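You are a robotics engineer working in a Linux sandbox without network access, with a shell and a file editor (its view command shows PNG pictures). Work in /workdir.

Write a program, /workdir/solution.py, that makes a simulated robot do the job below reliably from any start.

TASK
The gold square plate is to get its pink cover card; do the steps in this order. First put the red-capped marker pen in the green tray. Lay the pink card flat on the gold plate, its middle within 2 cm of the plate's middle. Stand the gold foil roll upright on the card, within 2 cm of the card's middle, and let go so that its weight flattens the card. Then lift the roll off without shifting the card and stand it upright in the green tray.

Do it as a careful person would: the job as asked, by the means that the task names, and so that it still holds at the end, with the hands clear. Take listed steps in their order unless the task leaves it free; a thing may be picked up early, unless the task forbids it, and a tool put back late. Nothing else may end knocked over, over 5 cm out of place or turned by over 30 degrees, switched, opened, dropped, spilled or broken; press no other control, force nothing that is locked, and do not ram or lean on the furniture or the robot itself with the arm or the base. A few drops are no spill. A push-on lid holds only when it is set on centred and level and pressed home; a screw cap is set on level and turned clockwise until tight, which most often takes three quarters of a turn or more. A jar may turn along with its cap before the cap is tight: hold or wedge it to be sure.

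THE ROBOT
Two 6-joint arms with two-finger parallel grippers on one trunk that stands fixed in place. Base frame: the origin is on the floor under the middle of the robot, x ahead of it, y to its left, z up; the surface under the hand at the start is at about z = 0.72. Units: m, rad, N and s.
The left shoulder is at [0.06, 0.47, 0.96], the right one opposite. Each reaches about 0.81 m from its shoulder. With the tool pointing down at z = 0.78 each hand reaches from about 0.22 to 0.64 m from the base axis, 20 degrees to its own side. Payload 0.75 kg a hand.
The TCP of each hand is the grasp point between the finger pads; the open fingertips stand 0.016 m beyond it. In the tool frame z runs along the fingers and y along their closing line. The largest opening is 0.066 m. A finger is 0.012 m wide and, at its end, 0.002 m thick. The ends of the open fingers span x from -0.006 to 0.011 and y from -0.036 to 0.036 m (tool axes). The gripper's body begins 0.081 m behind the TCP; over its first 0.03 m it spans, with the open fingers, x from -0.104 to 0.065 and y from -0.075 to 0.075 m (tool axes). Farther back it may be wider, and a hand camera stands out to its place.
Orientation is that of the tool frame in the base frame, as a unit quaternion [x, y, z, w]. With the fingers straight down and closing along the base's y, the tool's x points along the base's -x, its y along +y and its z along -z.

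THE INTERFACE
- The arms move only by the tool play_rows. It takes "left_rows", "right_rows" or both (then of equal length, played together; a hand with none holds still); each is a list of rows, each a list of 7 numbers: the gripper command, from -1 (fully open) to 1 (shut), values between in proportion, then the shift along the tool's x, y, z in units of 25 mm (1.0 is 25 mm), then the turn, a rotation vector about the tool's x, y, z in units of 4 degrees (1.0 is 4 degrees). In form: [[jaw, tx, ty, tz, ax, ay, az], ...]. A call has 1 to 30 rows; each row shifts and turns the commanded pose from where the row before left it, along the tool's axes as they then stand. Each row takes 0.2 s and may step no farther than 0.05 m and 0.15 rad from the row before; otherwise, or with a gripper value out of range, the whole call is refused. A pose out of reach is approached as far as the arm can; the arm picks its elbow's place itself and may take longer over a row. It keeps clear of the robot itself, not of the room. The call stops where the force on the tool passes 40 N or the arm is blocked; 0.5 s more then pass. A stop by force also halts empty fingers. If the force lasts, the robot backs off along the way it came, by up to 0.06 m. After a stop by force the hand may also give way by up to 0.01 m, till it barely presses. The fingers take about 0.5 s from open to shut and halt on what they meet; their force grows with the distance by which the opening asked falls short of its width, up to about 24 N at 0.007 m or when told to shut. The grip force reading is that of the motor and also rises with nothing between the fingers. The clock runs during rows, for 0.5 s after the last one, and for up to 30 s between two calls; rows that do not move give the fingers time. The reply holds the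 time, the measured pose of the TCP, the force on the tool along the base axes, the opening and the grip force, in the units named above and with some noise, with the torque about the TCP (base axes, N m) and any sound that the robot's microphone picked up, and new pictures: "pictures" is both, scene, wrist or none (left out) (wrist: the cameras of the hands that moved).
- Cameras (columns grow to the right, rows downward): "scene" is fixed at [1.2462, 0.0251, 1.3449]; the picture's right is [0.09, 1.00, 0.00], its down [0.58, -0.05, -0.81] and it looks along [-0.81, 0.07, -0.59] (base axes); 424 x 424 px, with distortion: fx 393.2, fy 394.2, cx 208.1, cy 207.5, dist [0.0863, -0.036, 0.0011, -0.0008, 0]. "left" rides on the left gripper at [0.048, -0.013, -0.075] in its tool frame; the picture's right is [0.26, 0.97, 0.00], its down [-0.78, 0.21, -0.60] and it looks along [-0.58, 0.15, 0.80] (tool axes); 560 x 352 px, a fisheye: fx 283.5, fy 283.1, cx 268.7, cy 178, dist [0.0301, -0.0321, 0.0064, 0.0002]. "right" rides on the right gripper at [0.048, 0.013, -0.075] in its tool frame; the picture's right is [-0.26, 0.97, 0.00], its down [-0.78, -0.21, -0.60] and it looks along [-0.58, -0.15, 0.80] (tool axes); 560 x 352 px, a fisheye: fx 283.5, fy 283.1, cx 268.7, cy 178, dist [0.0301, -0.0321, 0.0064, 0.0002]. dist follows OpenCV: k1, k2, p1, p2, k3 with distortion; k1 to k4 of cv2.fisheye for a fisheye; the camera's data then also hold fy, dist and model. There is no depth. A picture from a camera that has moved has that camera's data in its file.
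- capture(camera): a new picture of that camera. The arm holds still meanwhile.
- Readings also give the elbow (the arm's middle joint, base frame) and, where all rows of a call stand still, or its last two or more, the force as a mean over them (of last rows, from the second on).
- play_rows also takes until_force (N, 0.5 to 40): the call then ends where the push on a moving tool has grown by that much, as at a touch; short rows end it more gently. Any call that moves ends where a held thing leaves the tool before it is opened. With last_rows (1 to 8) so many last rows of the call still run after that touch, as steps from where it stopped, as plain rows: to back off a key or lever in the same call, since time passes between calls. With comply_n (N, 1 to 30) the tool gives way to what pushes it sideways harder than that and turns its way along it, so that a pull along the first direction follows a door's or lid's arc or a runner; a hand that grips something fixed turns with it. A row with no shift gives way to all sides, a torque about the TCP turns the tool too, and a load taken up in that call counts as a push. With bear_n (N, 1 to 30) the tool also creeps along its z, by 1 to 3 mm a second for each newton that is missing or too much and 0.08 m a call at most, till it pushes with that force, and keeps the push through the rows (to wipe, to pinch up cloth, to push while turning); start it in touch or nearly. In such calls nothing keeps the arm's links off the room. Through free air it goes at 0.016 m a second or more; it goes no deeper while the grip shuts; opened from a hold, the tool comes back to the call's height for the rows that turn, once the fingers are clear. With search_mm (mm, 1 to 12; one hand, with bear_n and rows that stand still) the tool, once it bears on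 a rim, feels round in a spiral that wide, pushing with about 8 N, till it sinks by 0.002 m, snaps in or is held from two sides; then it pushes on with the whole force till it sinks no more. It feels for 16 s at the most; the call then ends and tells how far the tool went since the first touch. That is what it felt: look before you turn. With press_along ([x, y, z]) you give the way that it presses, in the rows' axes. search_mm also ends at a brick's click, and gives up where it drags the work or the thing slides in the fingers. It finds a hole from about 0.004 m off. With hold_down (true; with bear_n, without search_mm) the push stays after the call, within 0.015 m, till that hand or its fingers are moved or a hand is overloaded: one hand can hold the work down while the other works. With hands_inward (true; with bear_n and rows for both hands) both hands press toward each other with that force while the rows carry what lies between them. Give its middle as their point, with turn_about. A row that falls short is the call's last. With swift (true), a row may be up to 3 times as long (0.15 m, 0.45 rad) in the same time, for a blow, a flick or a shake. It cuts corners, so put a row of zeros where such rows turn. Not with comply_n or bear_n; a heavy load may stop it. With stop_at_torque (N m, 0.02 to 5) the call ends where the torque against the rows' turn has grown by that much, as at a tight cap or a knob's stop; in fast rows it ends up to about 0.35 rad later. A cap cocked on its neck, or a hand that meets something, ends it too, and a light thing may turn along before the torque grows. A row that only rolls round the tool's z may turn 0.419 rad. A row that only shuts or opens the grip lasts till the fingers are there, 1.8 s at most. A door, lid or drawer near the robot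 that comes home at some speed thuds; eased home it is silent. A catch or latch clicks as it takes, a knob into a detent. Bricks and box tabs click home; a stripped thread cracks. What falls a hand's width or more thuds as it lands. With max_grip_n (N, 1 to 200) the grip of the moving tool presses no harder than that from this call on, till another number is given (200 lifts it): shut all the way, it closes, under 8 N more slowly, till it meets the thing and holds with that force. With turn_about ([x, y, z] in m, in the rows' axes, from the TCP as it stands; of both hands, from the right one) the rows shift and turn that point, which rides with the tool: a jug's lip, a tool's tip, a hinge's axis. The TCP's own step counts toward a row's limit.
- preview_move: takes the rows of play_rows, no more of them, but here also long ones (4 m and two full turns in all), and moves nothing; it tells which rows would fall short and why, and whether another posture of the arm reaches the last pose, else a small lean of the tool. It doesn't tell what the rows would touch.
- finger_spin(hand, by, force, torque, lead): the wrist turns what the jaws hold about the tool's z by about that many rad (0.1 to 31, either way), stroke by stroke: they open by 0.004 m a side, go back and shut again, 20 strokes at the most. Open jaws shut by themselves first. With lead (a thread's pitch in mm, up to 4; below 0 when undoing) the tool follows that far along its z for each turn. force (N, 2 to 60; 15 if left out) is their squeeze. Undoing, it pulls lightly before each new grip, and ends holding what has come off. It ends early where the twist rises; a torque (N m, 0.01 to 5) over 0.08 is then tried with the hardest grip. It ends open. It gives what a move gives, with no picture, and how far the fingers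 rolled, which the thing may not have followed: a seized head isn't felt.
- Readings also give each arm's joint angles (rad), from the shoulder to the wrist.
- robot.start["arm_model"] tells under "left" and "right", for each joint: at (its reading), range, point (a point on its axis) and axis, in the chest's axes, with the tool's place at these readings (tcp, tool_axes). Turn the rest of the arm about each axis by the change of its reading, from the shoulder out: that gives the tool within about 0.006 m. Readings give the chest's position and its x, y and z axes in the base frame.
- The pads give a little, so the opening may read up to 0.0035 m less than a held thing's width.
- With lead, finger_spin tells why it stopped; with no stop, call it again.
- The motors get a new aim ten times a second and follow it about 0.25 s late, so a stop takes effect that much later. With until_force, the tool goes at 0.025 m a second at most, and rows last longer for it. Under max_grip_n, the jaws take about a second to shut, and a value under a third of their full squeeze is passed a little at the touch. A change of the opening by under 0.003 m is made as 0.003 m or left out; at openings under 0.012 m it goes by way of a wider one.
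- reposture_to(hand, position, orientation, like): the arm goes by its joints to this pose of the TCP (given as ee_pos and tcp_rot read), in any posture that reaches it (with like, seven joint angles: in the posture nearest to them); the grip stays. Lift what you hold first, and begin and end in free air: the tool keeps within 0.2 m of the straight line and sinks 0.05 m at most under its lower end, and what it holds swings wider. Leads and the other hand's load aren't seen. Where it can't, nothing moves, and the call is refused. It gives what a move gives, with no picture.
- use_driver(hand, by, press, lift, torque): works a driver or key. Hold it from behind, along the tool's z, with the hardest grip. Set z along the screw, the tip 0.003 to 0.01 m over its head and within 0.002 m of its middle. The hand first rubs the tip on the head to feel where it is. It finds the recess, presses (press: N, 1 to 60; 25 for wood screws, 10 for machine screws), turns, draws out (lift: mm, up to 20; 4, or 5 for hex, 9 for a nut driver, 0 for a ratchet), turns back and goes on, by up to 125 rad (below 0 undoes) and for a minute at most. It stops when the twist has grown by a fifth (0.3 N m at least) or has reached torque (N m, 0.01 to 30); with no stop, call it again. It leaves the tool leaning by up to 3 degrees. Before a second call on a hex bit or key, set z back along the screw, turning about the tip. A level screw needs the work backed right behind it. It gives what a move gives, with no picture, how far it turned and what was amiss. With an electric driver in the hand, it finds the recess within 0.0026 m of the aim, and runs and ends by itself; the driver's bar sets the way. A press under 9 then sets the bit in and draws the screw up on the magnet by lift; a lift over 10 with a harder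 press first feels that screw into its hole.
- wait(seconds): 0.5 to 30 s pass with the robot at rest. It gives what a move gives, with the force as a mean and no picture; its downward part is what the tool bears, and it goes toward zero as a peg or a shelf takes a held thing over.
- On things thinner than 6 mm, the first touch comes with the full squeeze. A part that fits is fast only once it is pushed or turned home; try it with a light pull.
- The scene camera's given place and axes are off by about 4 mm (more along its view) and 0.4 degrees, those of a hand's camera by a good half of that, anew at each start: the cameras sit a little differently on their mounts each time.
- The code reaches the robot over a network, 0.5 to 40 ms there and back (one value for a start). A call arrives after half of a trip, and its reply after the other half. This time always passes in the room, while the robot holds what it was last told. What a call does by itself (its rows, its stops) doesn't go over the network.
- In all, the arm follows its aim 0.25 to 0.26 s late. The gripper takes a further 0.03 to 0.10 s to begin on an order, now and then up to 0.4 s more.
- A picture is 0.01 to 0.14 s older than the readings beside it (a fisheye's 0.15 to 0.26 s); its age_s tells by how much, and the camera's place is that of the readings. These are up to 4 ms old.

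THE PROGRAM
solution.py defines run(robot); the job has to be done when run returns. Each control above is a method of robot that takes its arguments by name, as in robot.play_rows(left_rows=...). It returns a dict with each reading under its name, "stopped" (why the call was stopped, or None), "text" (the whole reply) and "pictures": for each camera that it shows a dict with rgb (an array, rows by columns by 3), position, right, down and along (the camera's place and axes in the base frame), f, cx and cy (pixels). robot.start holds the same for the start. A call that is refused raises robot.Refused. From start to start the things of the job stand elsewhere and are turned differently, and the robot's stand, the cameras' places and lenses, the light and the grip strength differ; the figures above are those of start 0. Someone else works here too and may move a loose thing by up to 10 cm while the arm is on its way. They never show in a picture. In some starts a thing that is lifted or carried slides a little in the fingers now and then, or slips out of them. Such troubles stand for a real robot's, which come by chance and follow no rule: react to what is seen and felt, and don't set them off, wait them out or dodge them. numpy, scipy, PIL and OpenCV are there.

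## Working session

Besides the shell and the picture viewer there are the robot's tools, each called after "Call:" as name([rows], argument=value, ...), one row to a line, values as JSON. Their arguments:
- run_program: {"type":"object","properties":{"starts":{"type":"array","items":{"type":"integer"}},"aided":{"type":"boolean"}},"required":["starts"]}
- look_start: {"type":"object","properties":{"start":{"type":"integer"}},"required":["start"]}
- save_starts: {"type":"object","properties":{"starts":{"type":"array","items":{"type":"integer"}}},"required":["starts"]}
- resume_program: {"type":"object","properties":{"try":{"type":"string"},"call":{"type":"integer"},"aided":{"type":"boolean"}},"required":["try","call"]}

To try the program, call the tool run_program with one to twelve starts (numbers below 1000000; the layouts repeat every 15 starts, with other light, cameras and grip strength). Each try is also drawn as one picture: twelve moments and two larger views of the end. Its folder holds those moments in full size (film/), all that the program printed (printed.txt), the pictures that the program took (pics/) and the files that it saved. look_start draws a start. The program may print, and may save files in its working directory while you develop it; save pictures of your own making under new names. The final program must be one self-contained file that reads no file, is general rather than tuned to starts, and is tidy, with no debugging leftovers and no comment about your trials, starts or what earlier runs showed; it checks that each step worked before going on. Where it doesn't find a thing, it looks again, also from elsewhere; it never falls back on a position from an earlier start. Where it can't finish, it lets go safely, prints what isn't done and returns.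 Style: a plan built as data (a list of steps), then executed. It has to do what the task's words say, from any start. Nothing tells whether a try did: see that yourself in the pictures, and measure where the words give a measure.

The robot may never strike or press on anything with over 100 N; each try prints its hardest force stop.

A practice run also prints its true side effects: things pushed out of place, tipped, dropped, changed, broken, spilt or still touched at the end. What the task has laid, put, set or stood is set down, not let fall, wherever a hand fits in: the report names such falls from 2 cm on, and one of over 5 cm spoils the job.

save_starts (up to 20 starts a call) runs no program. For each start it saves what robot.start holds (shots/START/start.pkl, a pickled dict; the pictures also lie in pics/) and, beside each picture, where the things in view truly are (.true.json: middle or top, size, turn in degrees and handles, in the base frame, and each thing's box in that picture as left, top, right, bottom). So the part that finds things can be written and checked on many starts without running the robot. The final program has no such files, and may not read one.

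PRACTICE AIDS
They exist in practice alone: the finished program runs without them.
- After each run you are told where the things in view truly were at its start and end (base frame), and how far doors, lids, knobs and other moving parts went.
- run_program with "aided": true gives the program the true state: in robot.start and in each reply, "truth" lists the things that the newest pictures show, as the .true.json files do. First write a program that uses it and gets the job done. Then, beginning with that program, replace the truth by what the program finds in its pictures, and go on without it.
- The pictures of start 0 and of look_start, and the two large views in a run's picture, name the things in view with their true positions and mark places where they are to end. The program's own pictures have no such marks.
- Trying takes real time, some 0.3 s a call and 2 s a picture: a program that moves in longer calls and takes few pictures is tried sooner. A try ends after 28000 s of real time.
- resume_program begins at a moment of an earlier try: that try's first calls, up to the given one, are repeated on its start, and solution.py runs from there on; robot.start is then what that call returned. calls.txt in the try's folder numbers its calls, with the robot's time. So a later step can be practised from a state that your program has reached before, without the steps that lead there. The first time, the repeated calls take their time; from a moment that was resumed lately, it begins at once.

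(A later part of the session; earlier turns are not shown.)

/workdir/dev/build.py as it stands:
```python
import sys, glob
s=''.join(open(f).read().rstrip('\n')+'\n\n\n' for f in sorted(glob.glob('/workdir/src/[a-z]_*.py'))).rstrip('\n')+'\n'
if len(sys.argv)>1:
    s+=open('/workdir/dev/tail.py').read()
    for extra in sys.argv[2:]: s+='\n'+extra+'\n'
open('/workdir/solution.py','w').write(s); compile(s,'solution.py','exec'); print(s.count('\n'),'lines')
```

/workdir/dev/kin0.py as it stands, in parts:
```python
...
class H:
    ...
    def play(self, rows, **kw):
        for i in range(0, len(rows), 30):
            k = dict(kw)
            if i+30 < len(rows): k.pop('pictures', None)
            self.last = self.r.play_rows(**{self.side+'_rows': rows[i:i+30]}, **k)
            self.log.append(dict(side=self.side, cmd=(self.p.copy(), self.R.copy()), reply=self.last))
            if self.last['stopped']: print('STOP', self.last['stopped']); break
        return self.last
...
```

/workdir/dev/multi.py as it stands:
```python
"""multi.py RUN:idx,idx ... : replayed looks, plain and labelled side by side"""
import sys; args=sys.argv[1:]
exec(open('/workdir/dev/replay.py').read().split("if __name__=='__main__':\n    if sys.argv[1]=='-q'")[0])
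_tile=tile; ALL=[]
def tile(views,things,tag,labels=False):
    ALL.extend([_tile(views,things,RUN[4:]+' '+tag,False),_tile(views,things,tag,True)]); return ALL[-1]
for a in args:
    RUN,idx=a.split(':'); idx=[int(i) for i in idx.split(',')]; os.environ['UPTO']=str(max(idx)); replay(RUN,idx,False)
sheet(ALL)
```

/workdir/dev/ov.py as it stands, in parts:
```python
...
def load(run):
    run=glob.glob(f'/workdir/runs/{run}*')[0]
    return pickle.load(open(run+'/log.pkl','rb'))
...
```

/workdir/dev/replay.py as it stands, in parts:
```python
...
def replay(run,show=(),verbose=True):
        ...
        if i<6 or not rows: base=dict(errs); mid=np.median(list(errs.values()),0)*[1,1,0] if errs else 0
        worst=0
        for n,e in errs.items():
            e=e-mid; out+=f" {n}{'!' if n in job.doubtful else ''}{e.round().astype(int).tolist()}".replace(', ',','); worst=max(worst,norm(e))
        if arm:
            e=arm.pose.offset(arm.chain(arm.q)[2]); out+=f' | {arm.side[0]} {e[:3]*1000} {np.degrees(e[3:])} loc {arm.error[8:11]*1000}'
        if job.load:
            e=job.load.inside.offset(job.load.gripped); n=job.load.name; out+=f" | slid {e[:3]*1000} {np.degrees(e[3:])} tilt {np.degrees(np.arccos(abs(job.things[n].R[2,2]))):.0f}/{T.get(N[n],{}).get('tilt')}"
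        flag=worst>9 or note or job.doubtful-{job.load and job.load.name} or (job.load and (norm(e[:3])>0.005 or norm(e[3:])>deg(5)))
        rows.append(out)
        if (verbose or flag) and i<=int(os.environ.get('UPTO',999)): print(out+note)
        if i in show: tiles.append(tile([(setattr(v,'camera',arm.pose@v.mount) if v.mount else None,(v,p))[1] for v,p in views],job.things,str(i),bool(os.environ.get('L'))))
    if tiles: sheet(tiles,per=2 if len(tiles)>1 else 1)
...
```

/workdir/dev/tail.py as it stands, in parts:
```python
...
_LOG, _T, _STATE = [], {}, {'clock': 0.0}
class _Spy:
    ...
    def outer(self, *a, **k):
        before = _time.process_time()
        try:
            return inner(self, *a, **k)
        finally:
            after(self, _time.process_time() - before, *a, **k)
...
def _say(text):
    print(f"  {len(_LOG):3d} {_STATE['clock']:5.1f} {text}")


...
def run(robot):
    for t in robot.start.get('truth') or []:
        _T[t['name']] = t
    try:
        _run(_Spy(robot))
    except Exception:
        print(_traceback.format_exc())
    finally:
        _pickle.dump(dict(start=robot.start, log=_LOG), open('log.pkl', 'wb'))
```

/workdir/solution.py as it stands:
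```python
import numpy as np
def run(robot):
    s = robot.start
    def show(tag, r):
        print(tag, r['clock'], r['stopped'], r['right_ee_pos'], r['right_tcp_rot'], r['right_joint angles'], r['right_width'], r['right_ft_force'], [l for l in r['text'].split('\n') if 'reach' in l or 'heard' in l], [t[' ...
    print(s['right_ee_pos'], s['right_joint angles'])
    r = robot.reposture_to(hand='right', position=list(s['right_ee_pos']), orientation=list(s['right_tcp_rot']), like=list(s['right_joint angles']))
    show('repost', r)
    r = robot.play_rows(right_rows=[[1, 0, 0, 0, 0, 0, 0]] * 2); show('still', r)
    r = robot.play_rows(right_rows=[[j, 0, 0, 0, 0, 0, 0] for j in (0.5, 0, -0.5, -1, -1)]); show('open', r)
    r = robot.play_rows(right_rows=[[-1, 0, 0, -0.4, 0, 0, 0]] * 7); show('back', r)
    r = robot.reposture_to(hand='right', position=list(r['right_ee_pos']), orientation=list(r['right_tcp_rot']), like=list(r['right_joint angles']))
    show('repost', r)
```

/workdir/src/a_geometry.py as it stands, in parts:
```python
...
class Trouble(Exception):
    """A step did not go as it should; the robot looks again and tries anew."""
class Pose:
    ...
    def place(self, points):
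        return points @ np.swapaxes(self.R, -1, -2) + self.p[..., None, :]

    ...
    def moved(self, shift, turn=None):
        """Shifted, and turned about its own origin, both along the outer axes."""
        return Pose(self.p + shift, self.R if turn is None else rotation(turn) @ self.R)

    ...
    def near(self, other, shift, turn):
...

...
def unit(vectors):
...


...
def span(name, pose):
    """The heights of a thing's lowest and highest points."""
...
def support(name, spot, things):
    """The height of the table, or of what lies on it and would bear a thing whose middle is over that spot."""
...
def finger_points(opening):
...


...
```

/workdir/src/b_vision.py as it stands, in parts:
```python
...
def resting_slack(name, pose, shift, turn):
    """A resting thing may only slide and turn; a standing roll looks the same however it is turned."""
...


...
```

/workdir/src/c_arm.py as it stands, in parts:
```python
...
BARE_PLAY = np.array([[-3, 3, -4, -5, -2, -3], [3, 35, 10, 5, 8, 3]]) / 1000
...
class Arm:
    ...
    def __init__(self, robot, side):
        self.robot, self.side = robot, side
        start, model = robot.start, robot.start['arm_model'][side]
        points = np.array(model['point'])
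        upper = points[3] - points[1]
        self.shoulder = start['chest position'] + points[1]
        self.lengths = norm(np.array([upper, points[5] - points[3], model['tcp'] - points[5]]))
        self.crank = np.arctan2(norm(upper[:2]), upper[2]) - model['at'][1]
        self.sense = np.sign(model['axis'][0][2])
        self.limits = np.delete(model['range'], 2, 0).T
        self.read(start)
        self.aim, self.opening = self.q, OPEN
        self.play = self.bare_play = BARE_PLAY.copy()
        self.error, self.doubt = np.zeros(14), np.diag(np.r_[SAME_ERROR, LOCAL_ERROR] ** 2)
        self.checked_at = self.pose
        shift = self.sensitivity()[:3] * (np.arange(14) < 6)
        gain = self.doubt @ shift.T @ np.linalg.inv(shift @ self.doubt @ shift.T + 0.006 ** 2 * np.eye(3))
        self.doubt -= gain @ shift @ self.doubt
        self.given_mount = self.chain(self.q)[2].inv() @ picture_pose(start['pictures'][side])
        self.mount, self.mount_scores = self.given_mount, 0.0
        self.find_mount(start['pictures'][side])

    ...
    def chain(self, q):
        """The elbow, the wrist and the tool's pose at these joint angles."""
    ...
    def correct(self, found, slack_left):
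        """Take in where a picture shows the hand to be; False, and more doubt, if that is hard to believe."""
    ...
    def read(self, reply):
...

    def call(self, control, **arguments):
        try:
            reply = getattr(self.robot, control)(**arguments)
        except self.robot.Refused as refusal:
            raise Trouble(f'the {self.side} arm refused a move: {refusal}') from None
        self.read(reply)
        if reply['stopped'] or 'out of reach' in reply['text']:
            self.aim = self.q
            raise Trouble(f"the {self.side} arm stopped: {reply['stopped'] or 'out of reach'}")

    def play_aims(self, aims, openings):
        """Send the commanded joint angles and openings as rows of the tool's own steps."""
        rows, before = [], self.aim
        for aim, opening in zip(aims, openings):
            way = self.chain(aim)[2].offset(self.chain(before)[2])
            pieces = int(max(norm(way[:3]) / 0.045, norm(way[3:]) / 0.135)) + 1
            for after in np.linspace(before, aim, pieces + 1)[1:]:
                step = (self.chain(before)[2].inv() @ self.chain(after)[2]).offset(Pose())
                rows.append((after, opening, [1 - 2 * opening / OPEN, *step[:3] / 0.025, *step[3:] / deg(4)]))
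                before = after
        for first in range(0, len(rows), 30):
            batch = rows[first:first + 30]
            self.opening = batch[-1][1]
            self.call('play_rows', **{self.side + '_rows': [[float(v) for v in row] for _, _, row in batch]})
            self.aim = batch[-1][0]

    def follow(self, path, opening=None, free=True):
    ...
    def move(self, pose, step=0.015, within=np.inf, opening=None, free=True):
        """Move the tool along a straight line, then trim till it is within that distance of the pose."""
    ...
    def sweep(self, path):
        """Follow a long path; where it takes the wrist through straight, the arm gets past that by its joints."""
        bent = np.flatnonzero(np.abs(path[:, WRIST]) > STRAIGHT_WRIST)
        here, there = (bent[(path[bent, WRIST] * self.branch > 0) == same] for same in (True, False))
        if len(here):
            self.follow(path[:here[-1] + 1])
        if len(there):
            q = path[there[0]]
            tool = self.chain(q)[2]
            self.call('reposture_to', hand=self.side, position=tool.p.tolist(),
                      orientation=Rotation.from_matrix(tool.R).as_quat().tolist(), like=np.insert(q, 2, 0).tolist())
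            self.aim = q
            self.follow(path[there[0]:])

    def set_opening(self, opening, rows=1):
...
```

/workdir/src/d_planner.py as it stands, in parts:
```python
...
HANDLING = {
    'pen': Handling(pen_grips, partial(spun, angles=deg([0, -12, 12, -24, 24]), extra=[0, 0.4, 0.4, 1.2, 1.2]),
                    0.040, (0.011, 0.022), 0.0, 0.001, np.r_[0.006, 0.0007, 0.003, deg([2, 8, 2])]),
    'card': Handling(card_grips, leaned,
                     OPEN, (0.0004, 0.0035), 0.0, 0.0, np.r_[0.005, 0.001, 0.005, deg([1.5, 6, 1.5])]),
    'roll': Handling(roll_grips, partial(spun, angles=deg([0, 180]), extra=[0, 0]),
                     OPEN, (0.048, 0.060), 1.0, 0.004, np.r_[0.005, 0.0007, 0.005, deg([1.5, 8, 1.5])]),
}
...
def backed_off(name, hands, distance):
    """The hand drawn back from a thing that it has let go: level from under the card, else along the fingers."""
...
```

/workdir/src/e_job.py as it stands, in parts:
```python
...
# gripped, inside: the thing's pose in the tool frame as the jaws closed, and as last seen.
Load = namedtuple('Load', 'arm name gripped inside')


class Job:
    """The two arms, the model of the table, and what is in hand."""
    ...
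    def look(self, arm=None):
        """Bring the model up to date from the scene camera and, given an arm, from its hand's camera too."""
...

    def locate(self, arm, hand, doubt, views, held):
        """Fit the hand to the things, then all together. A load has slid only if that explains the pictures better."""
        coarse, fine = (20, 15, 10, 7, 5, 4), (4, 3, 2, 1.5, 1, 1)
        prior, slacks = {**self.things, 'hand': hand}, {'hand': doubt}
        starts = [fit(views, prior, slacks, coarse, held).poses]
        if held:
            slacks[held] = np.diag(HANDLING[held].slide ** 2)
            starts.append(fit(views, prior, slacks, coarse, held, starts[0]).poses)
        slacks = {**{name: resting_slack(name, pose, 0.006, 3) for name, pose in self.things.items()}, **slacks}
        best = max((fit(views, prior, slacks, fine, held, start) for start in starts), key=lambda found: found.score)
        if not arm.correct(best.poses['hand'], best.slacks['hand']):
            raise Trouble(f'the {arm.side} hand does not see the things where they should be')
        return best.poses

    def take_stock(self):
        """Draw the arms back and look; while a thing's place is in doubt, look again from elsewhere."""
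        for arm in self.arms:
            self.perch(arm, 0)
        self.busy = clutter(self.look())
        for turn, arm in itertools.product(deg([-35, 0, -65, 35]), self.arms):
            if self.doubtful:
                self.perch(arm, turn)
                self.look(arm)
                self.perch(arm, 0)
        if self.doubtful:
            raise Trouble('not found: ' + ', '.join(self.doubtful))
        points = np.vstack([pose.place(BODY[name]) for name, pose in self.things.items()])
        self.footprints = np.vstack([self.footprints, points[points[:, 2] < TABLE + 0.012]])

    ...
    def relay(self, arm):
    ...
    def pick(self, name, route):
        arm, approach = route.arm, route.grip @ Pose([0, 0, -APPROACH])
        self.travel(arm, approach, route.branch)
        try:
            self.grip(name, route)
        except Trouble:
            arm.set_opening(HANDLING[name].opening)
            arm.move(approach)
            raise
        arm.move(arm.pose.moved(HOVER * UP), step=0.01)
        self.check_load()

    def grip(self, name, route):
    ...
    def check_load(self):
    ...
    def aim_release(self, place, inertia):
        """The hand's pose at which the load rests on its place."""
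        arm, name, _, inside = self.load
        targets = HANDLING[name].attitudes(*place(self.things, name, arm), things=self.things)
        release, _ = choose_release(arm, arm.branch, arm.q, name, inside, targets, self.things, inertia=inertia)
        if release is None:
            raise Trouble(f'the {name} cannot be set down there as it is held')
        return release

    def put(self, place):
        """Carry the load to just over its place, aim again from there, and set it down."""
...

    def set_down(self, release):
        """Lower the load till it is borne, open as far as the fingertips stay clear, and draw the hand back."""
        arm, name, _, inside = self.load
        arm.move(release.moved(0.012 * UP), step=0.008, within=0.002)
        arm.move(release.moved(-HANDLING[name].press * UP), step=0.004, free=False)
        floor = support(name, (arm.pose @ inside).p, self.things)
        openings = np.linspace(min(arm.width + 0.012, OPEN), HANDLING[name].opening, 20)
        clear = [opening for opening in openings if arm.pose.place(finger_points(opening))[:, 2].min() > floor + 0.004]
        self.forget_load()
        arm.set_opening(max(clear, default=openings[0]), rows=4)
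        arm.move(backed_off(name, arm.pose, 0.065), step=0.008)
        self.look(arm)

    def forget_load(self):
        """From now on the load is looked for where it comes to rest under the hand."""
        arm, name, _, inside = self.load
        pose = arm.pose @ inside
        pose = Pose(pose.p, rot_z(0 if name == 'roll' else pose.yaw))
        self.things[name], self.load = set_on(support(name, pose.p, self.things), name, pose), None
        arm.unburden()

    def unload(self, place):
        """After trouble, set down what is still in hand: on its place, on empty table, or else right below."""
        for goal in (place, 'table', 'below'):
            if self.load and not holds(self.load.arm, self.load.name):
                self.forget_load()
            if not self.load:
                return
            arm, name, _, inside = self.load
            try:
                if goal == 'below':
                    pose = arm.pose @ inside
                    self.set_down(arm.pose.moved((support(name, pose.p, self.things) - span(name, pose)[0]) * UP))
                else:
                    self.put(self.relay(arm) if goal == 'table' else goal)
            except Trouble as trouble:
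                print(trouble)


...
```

```bash
cd /workdir && python3 - <<'E'
import re
def sub(path, old, new):
    s=open(path).read(); assert s.count(old)==1,(path,old,s.count(old)); open(path,'w').write(s.replace(old,new))
C='src/c_arm.py'
sub(C,"""        self.aim, self.opening = self.q, OPEN
""","""        self.aim, self.opening = self.q - BARE_PLAY.mean(0) / 2, OPEN
""")
sub(C,"""        if reply['stopped'] or 'out of reach' in reply['text']:
            self.aim = self.q
            raise Trouble(f"the {self.side} arm stopped: {reply['stopped'] or 'out of reach'}")
""","""        if reply['stopped'] or 'out of reach' in reply['text']:
            self.aim = self.q
            if control == 'play_rows':
                self.relax()
            raise Trouble(f"the {self.side} arm stopped: {reply['stopped'] or 'out of reach'}")

    def reposture(self, aim):
        tool = self.chain(aim)[2]
        self.call('reposture_to', hand=self.side, position=tool.p.tolist(),
                  orientation=Rotation.from_matrix(tool.R).as_quat().tolist(), like=np.insert(aim, 2, 0).tolist())
        self.aim = aim

    def relax(self):
        \"\"\"Command the arm to where it is, so that it presses on nothing and its commanded pose is known.\"\"\"
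        self.reposture(self.q - self.play.mean(0))
""")
sub(C,"""            self.opening = batch[-1][1]
            self.call('play_rows', **{self.side + '_rows': [[float(v) for v in row] for _, _, row in batch]})
            self.aim = batch[-1][0]
""","""            self.call('play_rows', **{self.side + '_rows': [[float(v) for v in row] for _, _, row in batch]})
            self.aim, self.opening, _ = batch[-1]
""")
sub(C,"""            q = path[there[0]]
            tool = self.chain(q)[2]
            self.call('reposture_to', hand=self.side, position=tool.p.tolist(),
                      orientation=Rotation.from_matrix(tool.R).as_quat().tolist(), like=np.insert(q, 2, 0).tolist())
            self.aim = q
            self.follow""","""            self.reposture(path[there[0]])
            self.follow""")
J='src/e_job.py'
s=open(J).read()
a=s.index("    def locate("); b=s.index("    def take_stock(")
s=s[:a]+'''    def locate(self, arm, hand, doubt, views, held):
        """Fit the hand to the things, then all together. A load has slid only if that explains the pictures better."""
        coarse, fine = (20, 15, 10, 7, 5, 4), (4, 3, 2, 1.5, 1, 1)
        resting = {name: resting_slack(name, pose, 0.006, 3) for name, pose in self.things.items()}
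        downhill, trials = hand.R @ unit(-hand.R[2] * [1, 0, 1]), []
        for drop in (0, 0.01, 0.02, 0.03) if held else (0,):
            prior, slacks = {**self.things, 'hand': hand}, {'hand': doubt}
            if held:
                prior[held] = prior[held].moved(drop * downhill)
            starts = [fit(views, prior, slacks, coarse, held).poses]
            if held:
                slacks[held] = np.diag(HANDLING[held].slide ** 2)
                starts.append(fit(views, prior, slacks, coarse, held, starts[0]).poses)
            fits = [fit(views, prior, {**resting, **slacks}, fine, held, start) for start in starts]
            trials += [(found.score - SLIDE_COST * (drop > 0), found) for found in fits]
        _, best = max(trials, key=lambda trial: trial[0])
        if not arm.correct(best.poses['hand'], best.slacks['hand']):
            raise Trouble(f'the {arm.side} hand does not see the things where they should be')
        return best.poses

'''+s[b:]
s=s.replace("""Load = namedtuple('Load', 'arm name gripped inside')
""","""Load = namedtuple('Load', 'arm name gripped inside')
# So many more edge points must bear out a long slide in the fingers before it is believed.
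SLIDE_COST = 15
""")
s=s.replace("""        arm.move(arm.pose.moved(HOVER * UP), step=0.01)
        self.check_load()
""","""        lifted_from = self.things[name].p[2]
        arm.move(arm.pose.moved(HOVER * UP), step=0.01)
        self.check_load()
        if name != 'card' and not self.load.inside.near(self.load.gripped, 0.014, deg(20)):
            self.set_down_below()
            raise Trouble(f'the {name} has slid in the fingers and is to be gripped anew')
""").replace("        lifted_from = self.things[name].p[2]\n","")
a=s.index("    def set_down("); b=s.index("    def forget_load(")
s=s[:a]+'''    def set_down(self, release):
        """Lower the load till it is borne, which is early if the soft arm stays above its aim, and let go."""
        arm, name, _, _ = self.load
        above = release.moved(0.012 * UP)
        if arm.pose.p[2] > above.p[2]:
            arm.move(above, step=0.008, within=0.002)
        if arm.pose.p[2] < above.p[2] + 0.005:
            arm.move(release.moved(-HANDLING[name].press * UP), step=0.004, free=False)
        if arm.pose.p[2] > release.p[2] + 0.008:
            arm.relax()
        self.let_go()

    def set_down_below(self):
        arm, name, _, inside = self.load
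        pose = arm.pose @ inside
        self.set_down(arm.pose.moved((support(name, pose.p, self.things) - span(name, pose)[0]) * UP))

    def let_go(self):
        """Open as far as the fingertips stay clear, draw the hand back, and see how the thing has come to rest."""
        arm, name, _, inside = self.load
        floor = support(name, (arm.pose @ inside).p, self.things)
        openings = np.linspace(min(arm.width + 0.012, OPEN), HANDLING[name].opening, 20)
        clear = [opening for opening in openings if arm.pose.place(finger_points(opening))[:, 2].min() > floor + 0.004]
        arm.set_opening(max(clear, default=openings[0]), rows=4)
        self.forget_load()
        arm.move(backed_off(name, arm.pose, 0.065), step=0.008)
        self.look(arm)

'''+s[b:]
s=s.replace("""            arm, name, _, inside = self.load
            try:
                if goal == 'below':
                    pose = arm.pose @ inside
                    self.set_down(arm.pose.moved((support(name, pose.p, self.things) - span(name, pose)[0]) * UP))
                else:
                    self.put(self.relay(arm) if goal == 'table' else goal)
""","""            try:
                if goal == 'below':
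                    self.set_down_below()
                else:
                    self.put(self.relay(self.load.arm) if goal == 'table' else goal)
""")
open(J,'w').write(s)
T='dev/tail.py'
sub(T,"""    print(f"  {len(_LOG):3d} {_STATE['clock']:5.1f} {text}")
""","""    _LINES.append(f"  {len(_LOG):3d} {_STATE['clock']:5.1f} {text}")


_print, _LINES = print, []


def print(*words):
    _LINES.append(' '.join(map(str, words)))
    if not _LINES[-1].startswith('Next'):
        _print(len(_LOG), *words)
""")
sub(T,"""        _pickle.dump(""","""        open('dev.txt', 'w').write('\\n'.join(_LINES) + '\\n')
        _pickle.dump(""")
E
cat dev/rq.sh; bash dev/rq.sh 008_start0 008_start1:165 009_start2 009_start3:97 009_start4:140 010_start0:172 010_start3 010_start4 010_start5 2>&1 | cut -c1-220
```

```text
#!/bin/bash
# rq.sh RUN[:upto] ... : quiet replays, two at a time
printf '%s\n' "$@" | xargs -P2 -I{} bash -c 'a={}; r=${a%%:*}; u=${a##*:}; [ "$u" = "$r" ] && u=999; UPTO=$u python3 /workdir/dev/replay.py -q $r > /tmp/rq_$r.txt 2>&1'
for a in "$@"; do cut -c1-235 /tmp/rq_${a%%:*}.txt; done
== 008_start0
 28 0.8s tray[1,1,1] card[-1,0,0] roll[-2,0,1] plate[0,0,1] pen![1,0,0] | r [ 9.  1. -3.] [-2.1  0.3  1.2] loc [-0.3  1.4  1.6] | slid [1.7 0.7 1.4] [-2.2 -3.1 -3.4] tilt 1/4
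== 008_start1
 33 4.2s tray[0,-5,1] card[1,2,0] roll[2,1,1] plate[0,0,1] pen![0,-2,1] | l [-0.1 13.1  0. ] [ 3.7 -2.8  2.3] loc [ 0.2  0.7 -0.8] | slid [0.3 0.4 0.3] [ 0.5  4.6 -2.3] tilt 4/18
== 009_start2
134 0.9s tray[1,-3,1] card[0,0,0] roll![0,-2,-2] plate[2,-1,1] pen[-1,-2,0] | r [-2.1  6.7  1.7] [-0.   0.6 -1.2] loc [-1.3 -0.1  0.1] | slid [ 2.3 -1.3  6. ] [0.2 0.6 0. ] tilt 1/2
== 009_start3
 22 0.7s tray[2,-3,1] card[-1,0,0] roll[0,-1,1] plate[0,0,1] pen![2,-8,-5] | r [ 8.8 -7.3 -2.5] [-0.4  1.4 -1.4] loc [ 0.6  0.  -0.1] | slid [-8.8 -1.3  1.3] [-0.1  6.4  2.5] tilt 6/2
 25 0.6s tray[2,-1,1] card[-1,0,0] roll[-1,-1,1] plate[0,0,1] pen![-3,-9,-5] | r [ 6.6 -6.9 -1.5] [ 0.4  1.7 -1.6] loc [-0.1  0.5  0.8] | slid [-11.   -1.6   2.8] [0.5 6.2 2.7] tilt 6/2
 28 0.6s tray[1,0,1] card[-1,0,0] roll[-1,-1,1] plate[0,0,1] pen![0,-9,-3] | r [ 6.5 -6.3 -1.1] [ 0.4  1.3 -1.8] loc [-0.3  1.   1.2] | slid [-10.9  -2.    4.1] [1.2 4.  2.3] tilt 14/17
 31 0.7s tray[1,0,1] card[-1,0,0] roll[-1,-1,1] plate[0,0,1] pen![0,-8,-4] | r [ 4.8 -5.1 -1.2] [ 0.3  1.2 -1.9] loc [-1.3  1.5  0.9] | slid [-10.8  -2.4   4.4] [2.  3.3 2.1] tilt 18/21
== 009_start4
 70 0.7s tray[4,-2,1] card[-1,0,0] roll[-1,1,1] plate[1,-1,1] pen![3,9,-2] | r [-0.4  0.1  5.3] [-0.7  3.6 -1.2] loc [-0.8 -0.3  2. ] | slid [-3.3 -1.6  1.3] [0.4 1.2 0.2] tilt 2/72
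 74 0.8s tray[3,-2,1] card[-1,0,0] roll[-1,1,1] plate[1,-1,1] pen![-12,3,-6] | r [0.7 3.6 4.2] [-0.2  2.3 -1.4] loc [ 0.7  0.  -1.1] | slid [-4.1 -1.7  2.6] [0.6 0.9 0.2] tilt 1/73
135 0.8s tray[4,-1,1] card[0,0,0] roll![0,1,-4] plate[1,-1,1] pen[2,0,-1] | l [-4.   9.4  5.9] [ 0.2 -1.9  1.1] loc [-1.   0.2  1.1] | slid [3.  0.3 2.8] [ 0.8  5.8 -0.6] tilt 4/1
== 010_start0
164 0.7s tray[1,0,1] card[0,4,0] roll![-2,0,-1] plate[-2,2,0] pen[1,0,1] | r [ 7.3 -0.7  0.3] [-2.9 -0.6  1. ] loc [-2.4  0.3  1.7] | slid [17.7 -0.7 18.9] [ 0.5 -0.4 -0.5] tilt 1/1
167 0.8s tray[-1,1,1] card[-1,1,0] roll![1,1,-2] plate[0,1,0] pen[1,0,1] | r [8.4 1.8 1.1] [-2.6  0.2  1. ] loc [0.4 1.5 3.9] | slid [19.2 -0.6 19.9] [-0.   2.2 -0.1] tilt 3/2
== 010_start3
 22 0.8s tray[2,-3,1] card[-1,0,0] roll[0,-1,1] plate[0,1,1] pen![2,-8,-5] | r [ 9.2 -7.4 -1.6] [-0.7  1.4 -1.4] loc [ 0.7 -0.2  0.4] | slid [-8.1 -1.5  0.8] [-0.3  5.9  2.9] tilt 6/1
 25 0.6s tray[1,0,1] card[-1,0,0] roll[0,-1,1] plate[0,0,1] pen![0,-9,-5] | r [ 5.4 -4.7  1.2] [ 0.3  1.4 -1.5] loc [-0.5  1.3  1.7] | slid [-10.1  -1.9   2.7] [0.3 5.2 3.2] tilt 1/5
== 010_start4
132 0.3s tray[5,-8,1] card[2,1,0] roll[1,2,0] plate[1,-1,1] pen[0,-1,0] | l [-3.4  8.9  7.6] [-0.8 -1.7  0.6] loc [-0.7  2.   2.4]
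== 010_start5
 22 0.6s tray[4,-4,1] card[-1,6,0] roll[0,5,1] plate[0,0,1] pen![8,0,-2] | l [-5.8 11.1  3.9] [-2.   0.6  3.8] loc [-0.6 -0.7  2.3] | slid [-2.6  0.2  4.4] [ 0.1 -2.2 -0.3] tilt 12/11
 53 0.7s tray[3,-4,1] card[-1,6,0] roll[0,5,1] plate[0,-1,1] pen![-6,-7,-4] | r [-10.8   7.6   2.9] [ 3.6  1.8 -3.5] loc [-0.2 -0.4  0.1] | slid [-8.4 -0.3 -1.4] [-0.1  4.4  0.2] tilt 3/7
126 0.5s tray[4,-5,1] card[-2,0,0] roll![3,3,2] plate[1,0,1] pen[3,-6,0] | l [-7.9 18.6  7.2] [-1.3 -0.3  4.1] loc [0.4 0.5 3.6] | slid [-5.8  0.  -1.5] [-1.   6.2  0.5] tilt 6/0
129 0.8s tray[4,-5,1] card[1,0,0] roll![0,0,-2] plate[1,1,1] pen[3,-6,0] | l [-7.3 13.1  2.5] [-1.7  0.7  4.1] loc [-1.3 -0.3 -1.2] | slid [-2.6  0.2 -4.6] [-0.7 -0.5  0.3] tilt 7/6
132 0.9s tray[3,-4,1] card[0,-1,0] roll![-1,1,-2] plate[1,1,1] pen[3,-6,0] | l [-8.7 12.1  2.9] [-2.   0.2  4.1] loc [-1.6 -0.6 -0.5] | slid [-2.6  0.3 -4.5] [-0.5 -0.5  0.3] tilt 0/1
```

```bash
cd /workdir && grep -n "jaw 0" runs/010_start3/printed.txt runs/010_start5/printed.txt | head; python3 dev/multi.py 010_start3:17,22 010_start5:53 010_start5:126 2>&1 | cut -c1-200| tail -8
```

```text
runs/010_start3/printed.txt:14:   19  28.4 jaw 0 -> 15.4/33.1
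runs/010_start3/printed.txt:35:   57  79.6 jaw 0 -> 1.2/33.4
runs/010_start3/printed.txt:55:   89 121.9 jaw 0 -> 55.0/32.8
runs/010_start3/printed.txt:74:  119 155.3 jaw 0 -> 55.2/33.1
runs/010_start3/printed.txt:95:  148 191.7 jaw 0 -> 55.2/33.0
runs/010_start5/printed.txt:13:   16  23.1 jaw 0 -> 15.5/32.7
runs/010_start5/printed.txt:35:   50  65.7 jaw 0 -> 15.4/32.9
runs/010_start5/printed.txt:59:   88 118.3 jaw 0 -> 1.2/32.9
runs/010_start5/printed.txt:79:  123 164.5 jaw 0 -> 55.2/33.2
runs/010_start5/printed.txt:100:  155 202.8 jaw 0 -> 54.9/33.3
 22 0.8s tray[2,-3,1] card[-1,0,0] roll[0,-1,1] plate[0,1,1] pen![2,-8,-5] | r [ 9.2 -7.4 -1.6] [-0.7  1.4 -1.4] loc [ 0.7 -0.2  0.4] | slid [-8.1 -1.5  0.8] [-0.3  5.9  2.9] tilt 6/1
 22 0.6s tray[4,-4,1] card[-1,6,0] roll[0,5,1] plate[0,0,1] pen![8,0,-2] | l [-5.8 11.1  3.9] [-2.   0.6  3.8] loc [-0.6 -0.7  2.3] | slid [-2.6  0.2  4.4] [ 0.1 -2.2 -0.3] tilt 12/11
 53 0.7s tray[3,-4,1] card[-1,6,0] roll[0,5,1] plate[0,-1,1] pen![-6,-7,-4] | r [-10.8   7.6   2.9] [ 3.6  1.8 -3.5] loc [-0.2 -0.4  0.1] | slid [-8.4 -0.3 -1.4] [-0.1  4.4  0.2] tilt 3/7
 22 0.6s tray[4,-4,1] card[-1,6,0] roll[0,5,1] plate[0,0,1] pen![8,0,-2] | l [-5.8 11.1  3.9] [-2.   0.6  3.8] loc [-0.6 -0.7  2.3] | slid [-2.6  0.2  4.4] [ 0.1 -2.2 -0.3] tilt 12/11
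 53 0.7s tray[3,-4,1] card[-1,6,0] roll[0,5,1] plate[0,-1,1] pen![-6,-7,-4] | r [-10.8   7.6   2.9] [ 3.6  1.8 -3.5] loc [-0.2 -0.4  0.1] | slid [-8.4 -0.3 -1.4] [-0.1  4.4  0.2] tilt 3/7
126 0.6s tray[4,-5,1] card[-2,0,0] roll![3,3,2] plate[1,0,1] pen[3,-6,0] | l [-7.9 18.6  7.2] [-1.3 -0.3  4.1] loc [0.4 0.5 3.6] | slid [-5.8  0.  -1.5] [-1.   6.2  0.5] tilt 6/0
```

View /workdir/pics/ov.png

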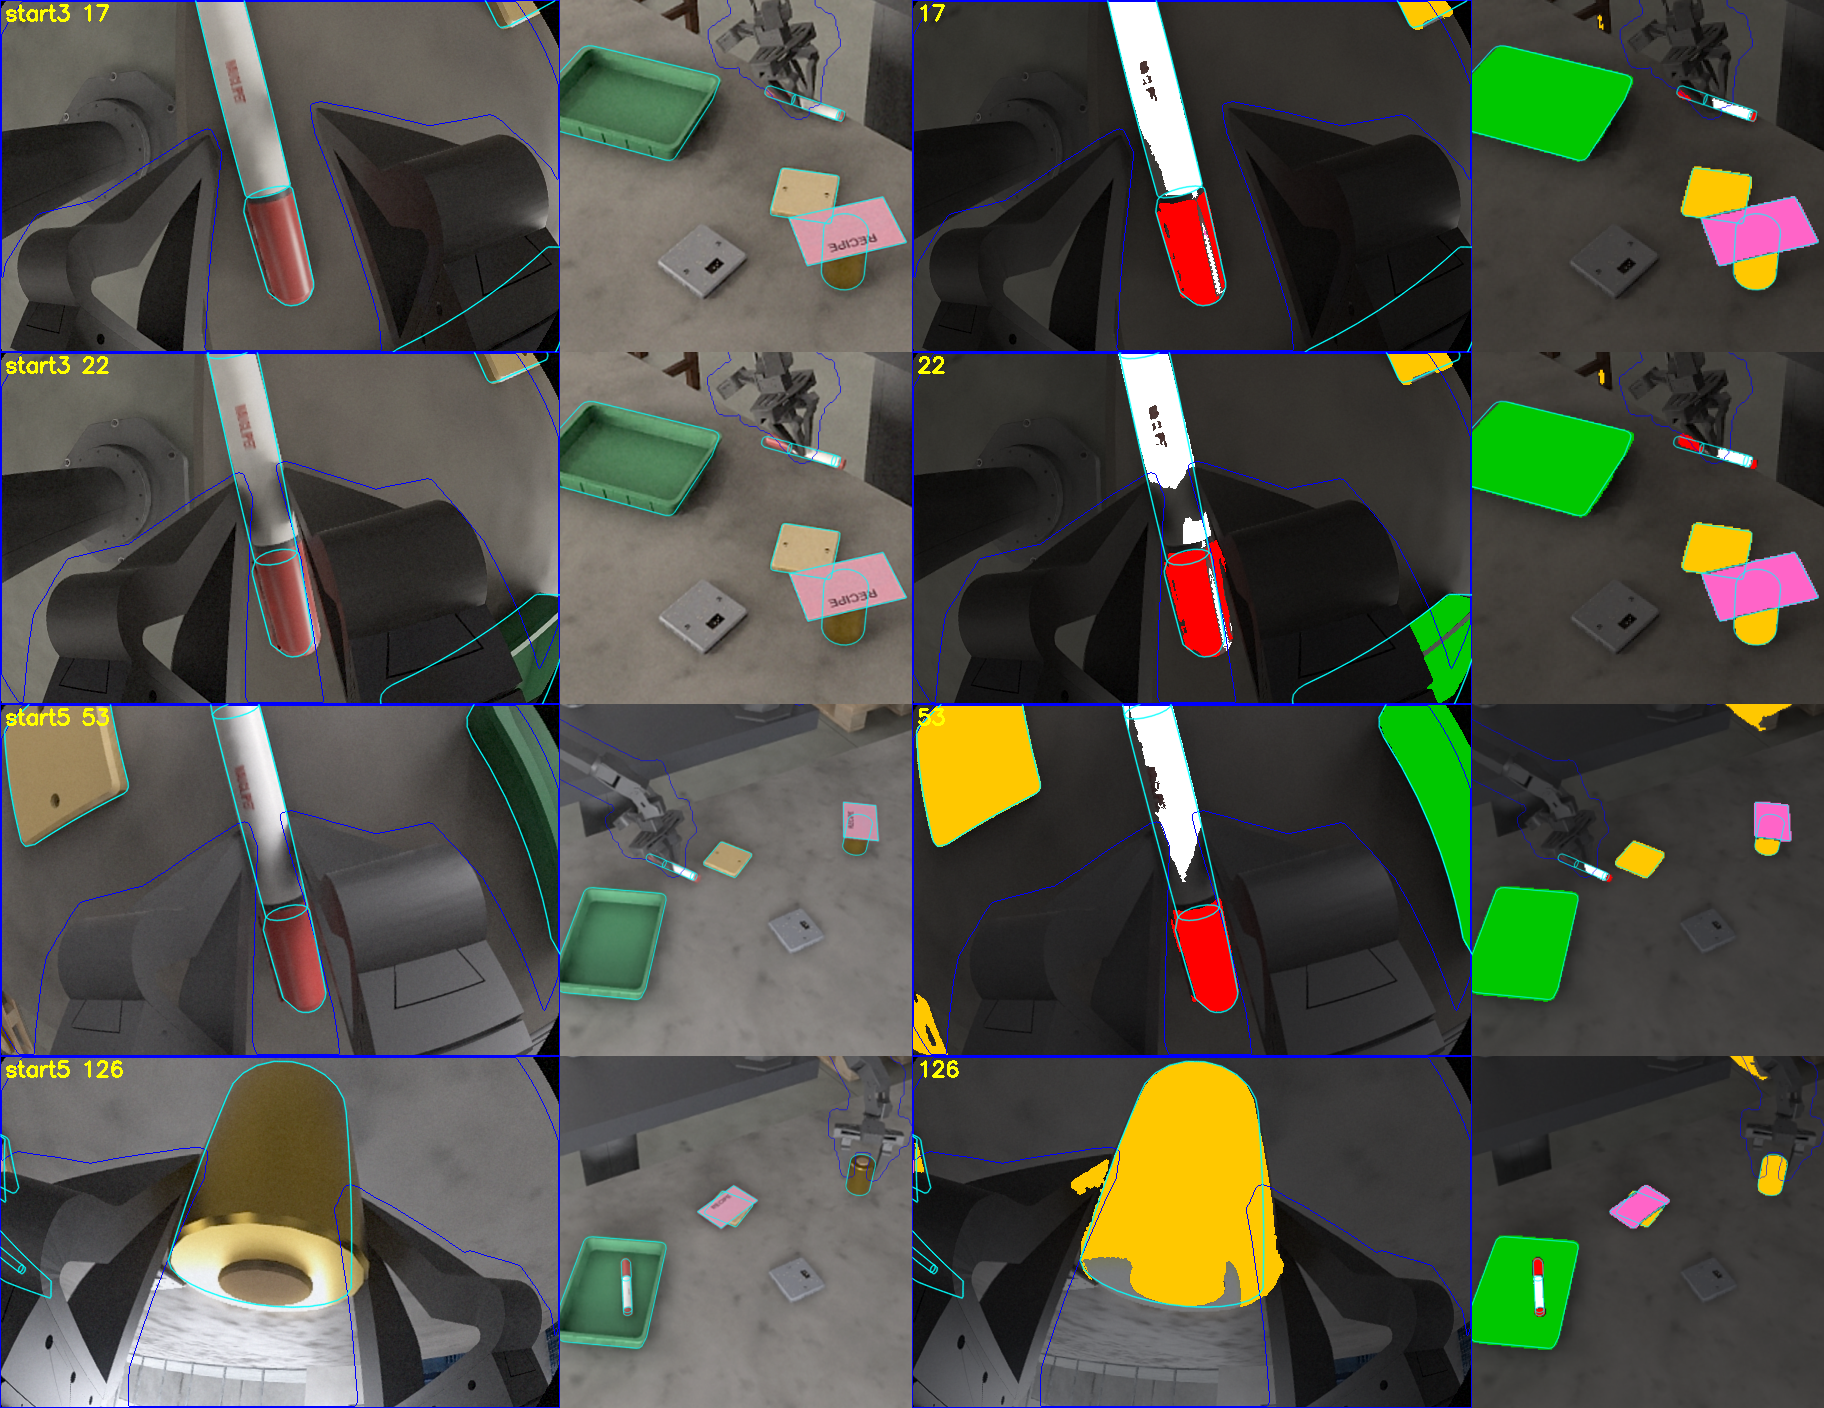

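```bash
cd /workdir && python3 - <<'E'
def sub(path, old, new):
    s=open(path).read(); assert s.count(old)==1,(path,old,s.count(old)); open(path,'w').write(s.replace(old,new))
P='src/d_planner.py'
sub(P,"np.r_[0.006, 0.0007, 0.003, deg([2, 8, 2])]","np.r_[0.001, 0.0007, 0.001, deg([2, 3, 2])]")
sub(P,"np.r_[0.005, 0.001, 0.005, deg([1.5, 6, 1.5])]","np.r_[0.003, 0.001, 0.003, deg([1.5, 6, 1.5])]")
sub(P,"np.r_[0.005, 0.0007, 0.005, deg([1.5, 8, 1.5])]","np.r_[0.0015, 0.0007, 0.0015, deg([1.5, 4, 1.5])]")
J='src/e_job.py'
sub(J,"""        downhill, trials = hand.R @ unit(-hand.R[2] * [1, 0, 1]), []
""","""        downhill, trials = np.r_[unit(-hand.R[2] * [1, 0, 1]), 0, 0, 0], []
""")
sub(J,"prior[held].moved(drop * downhill)","prior[held].moved(drop * hand.R @ downhill[:3])")
sub(J,"np.diag(HANDLING[held].slide ** 2)","np.diag(HANDLING[held].slide ** 2) + 0.003 ** 2 * np.outer(downhill, downhill)")
E
sed -i 's/norm(e\[:3\])>0.005 or norm(e\[3:\])>deg(5)/norm(e[:3])>0.004 or norm(e[3:])>deg(4)/' dev/replay.py
bash dev/rq.sh 008_start0 008_start1:165 009_start2 009_start3:97 009_start4:140 010_start0:172 010_start3 010_start4 010_start5 2>&1 | cut -c1-220
```

```text
== 008_start0
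 28 1.1s tray[1,1,1] card[-1,0,0] roll[-2,0,1] plate[0,0,1] pen![1,0,0] | r [ 8.9  1.  -3. ] [-2.1  0.3  1.2] loc [-0.3  1.4  1.6] | slid [1.9 0.7 1.2] [-2.2 -2.7 -3.2] tilt 1/4
== 008_start1
== 009_start2
134 0.8s tray[1,-3,1] card[0,0,0] roll![0,-2,-2] plate[2,-1,1] pen[-1,-2,0] | r [-1.9  6.7  1.6] [-0.   0.6 -1.2] loc [-1.2 -0.   0.1] | slid [ 2.5 -1.3  5.8] [0.1 0.7 0. ] tilt 1/2
== 009_start3
 31 0.6s tray[2,0,1] card[-1,0,0] roll[-1,-1,1] plate[0,0,1] pen![1,-2,-2] | r [ 6.4 -7.8 -1.3] [ 0.4  1.3 -1.6] loc [-0.2  0.3  0.9] | slid [-2.4 -1.   3.1] [2.  0.9 2.7] tilt 20/21
== 009_start4
 74 0.7s tray[3,-2,1] card[-1,0,0] roll[-1,1,1] plate[1,-1,1] pen![-9,3,-5] | r [1.  4.  4.2] [-0.2  2.4 -1.3] loc [ 0.8  0.2 -1.1] | slid [-2.4 -1.4  0.7] [1.1 1.2 0.1] tilt 1/73
135 0.7s tray[4,-1,1] card[0,0,0] roll![0,1,-4] plate[1,-1,1] pen[3,0,-1] | l [-4.   9.5  5.9] [ 0.2 -1.9  1.1] loc [-1.   0.2  1.1] | slid [2.8 0.3 2.8] [ 0.8  5.6 -0.5] tilt 4/1
== 010_start0
164 0.7s tray[1,0,1] card[0,5,0] roll![-1,0,-1] plate[-2,2,0] pen[1,0,1] | r [ 7.2 -0.7  0.3] [-2.9 -0.6  1. ] loc [-2.5  0.3  1.8] | slid [17.3 -0.8 19.5] [ 0.7 -0.8 -0.5] tilt 1/1
167 0.8s tray[-1,1,1] card[-1,1,0] roll![1,1,-2] plate[0,1,0] pen[1,0,1] | r [8.3 1.8 1.2] [-2.6  0.2  1. ] loc [0.3 1.5 3.9] | slid [18.9 -0.7 20.2] [ 0.1  1.9 -0.1] tilt 2/2
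== 010_start3
125 0.8s tray[1,-1,1] card[0,1,0] roll![-2,-1,-2] plate[-1,1,1] pen[1,2,0] | l [ 3.2  5.4 -3. ] [2.  2.5 1. ] loc [ 0.  -0.1  0. ] | slid [1.8 0.4 4.6] [-0.2  0.1 -0.1] tilt 1/1
154 0.9s tray[1,1,1] card[-1,0,0] roll![1,3,2] plate[0,0,1] pen[1,2,0] | r [ 7.6 -0.7  2.4] [ 1.6  2.4 -0.4] loc [0.3 1.  0. ] | slid [ 1.1 -0.5  1.4] [-0.6  4.4  0.4] tilt 1/4
== 010_start4
132 0.3s tray[5,-8,1] card[2,1,0] roll[1,2,0] plate[1,-1,1] pen[0,-1,0] | l [-3.4  8.9  7.6] [-0.8 -1.7  0.6] loc [-0.7  2.   2.4]
== 010_start5
129 0.8s tray[4,-5,1] card[1,0,0] roll![0,0,-2] plate[1,1,1] pen[3,-6,0] | l [-7.2 13.   2.5] [-1.7  0.7  4.1] loc [-1.4 -0.3 -1.2] | slid [-2.6  0.3 -4.5] [-0.6 -0.7  0.3] tilt 8/6
132 0.8s tray[3,-4,1] card[0,-1,0] roll![-1,1,-2] plate[1,1,1] pen[3,-6,0] | l [-8.6 12.1  2.9] [-2.   0.2  4.1] loc [-1.7 -0.6 -0.5] | slid [-2.6  0.4 -4.5] [-0.4 -0.5  0.2] tilt 0/1
```

```bash
cd /workdir && python3 dev/build.py dev "ATTEMPTS = 12"
```

```text
1554 lines
```

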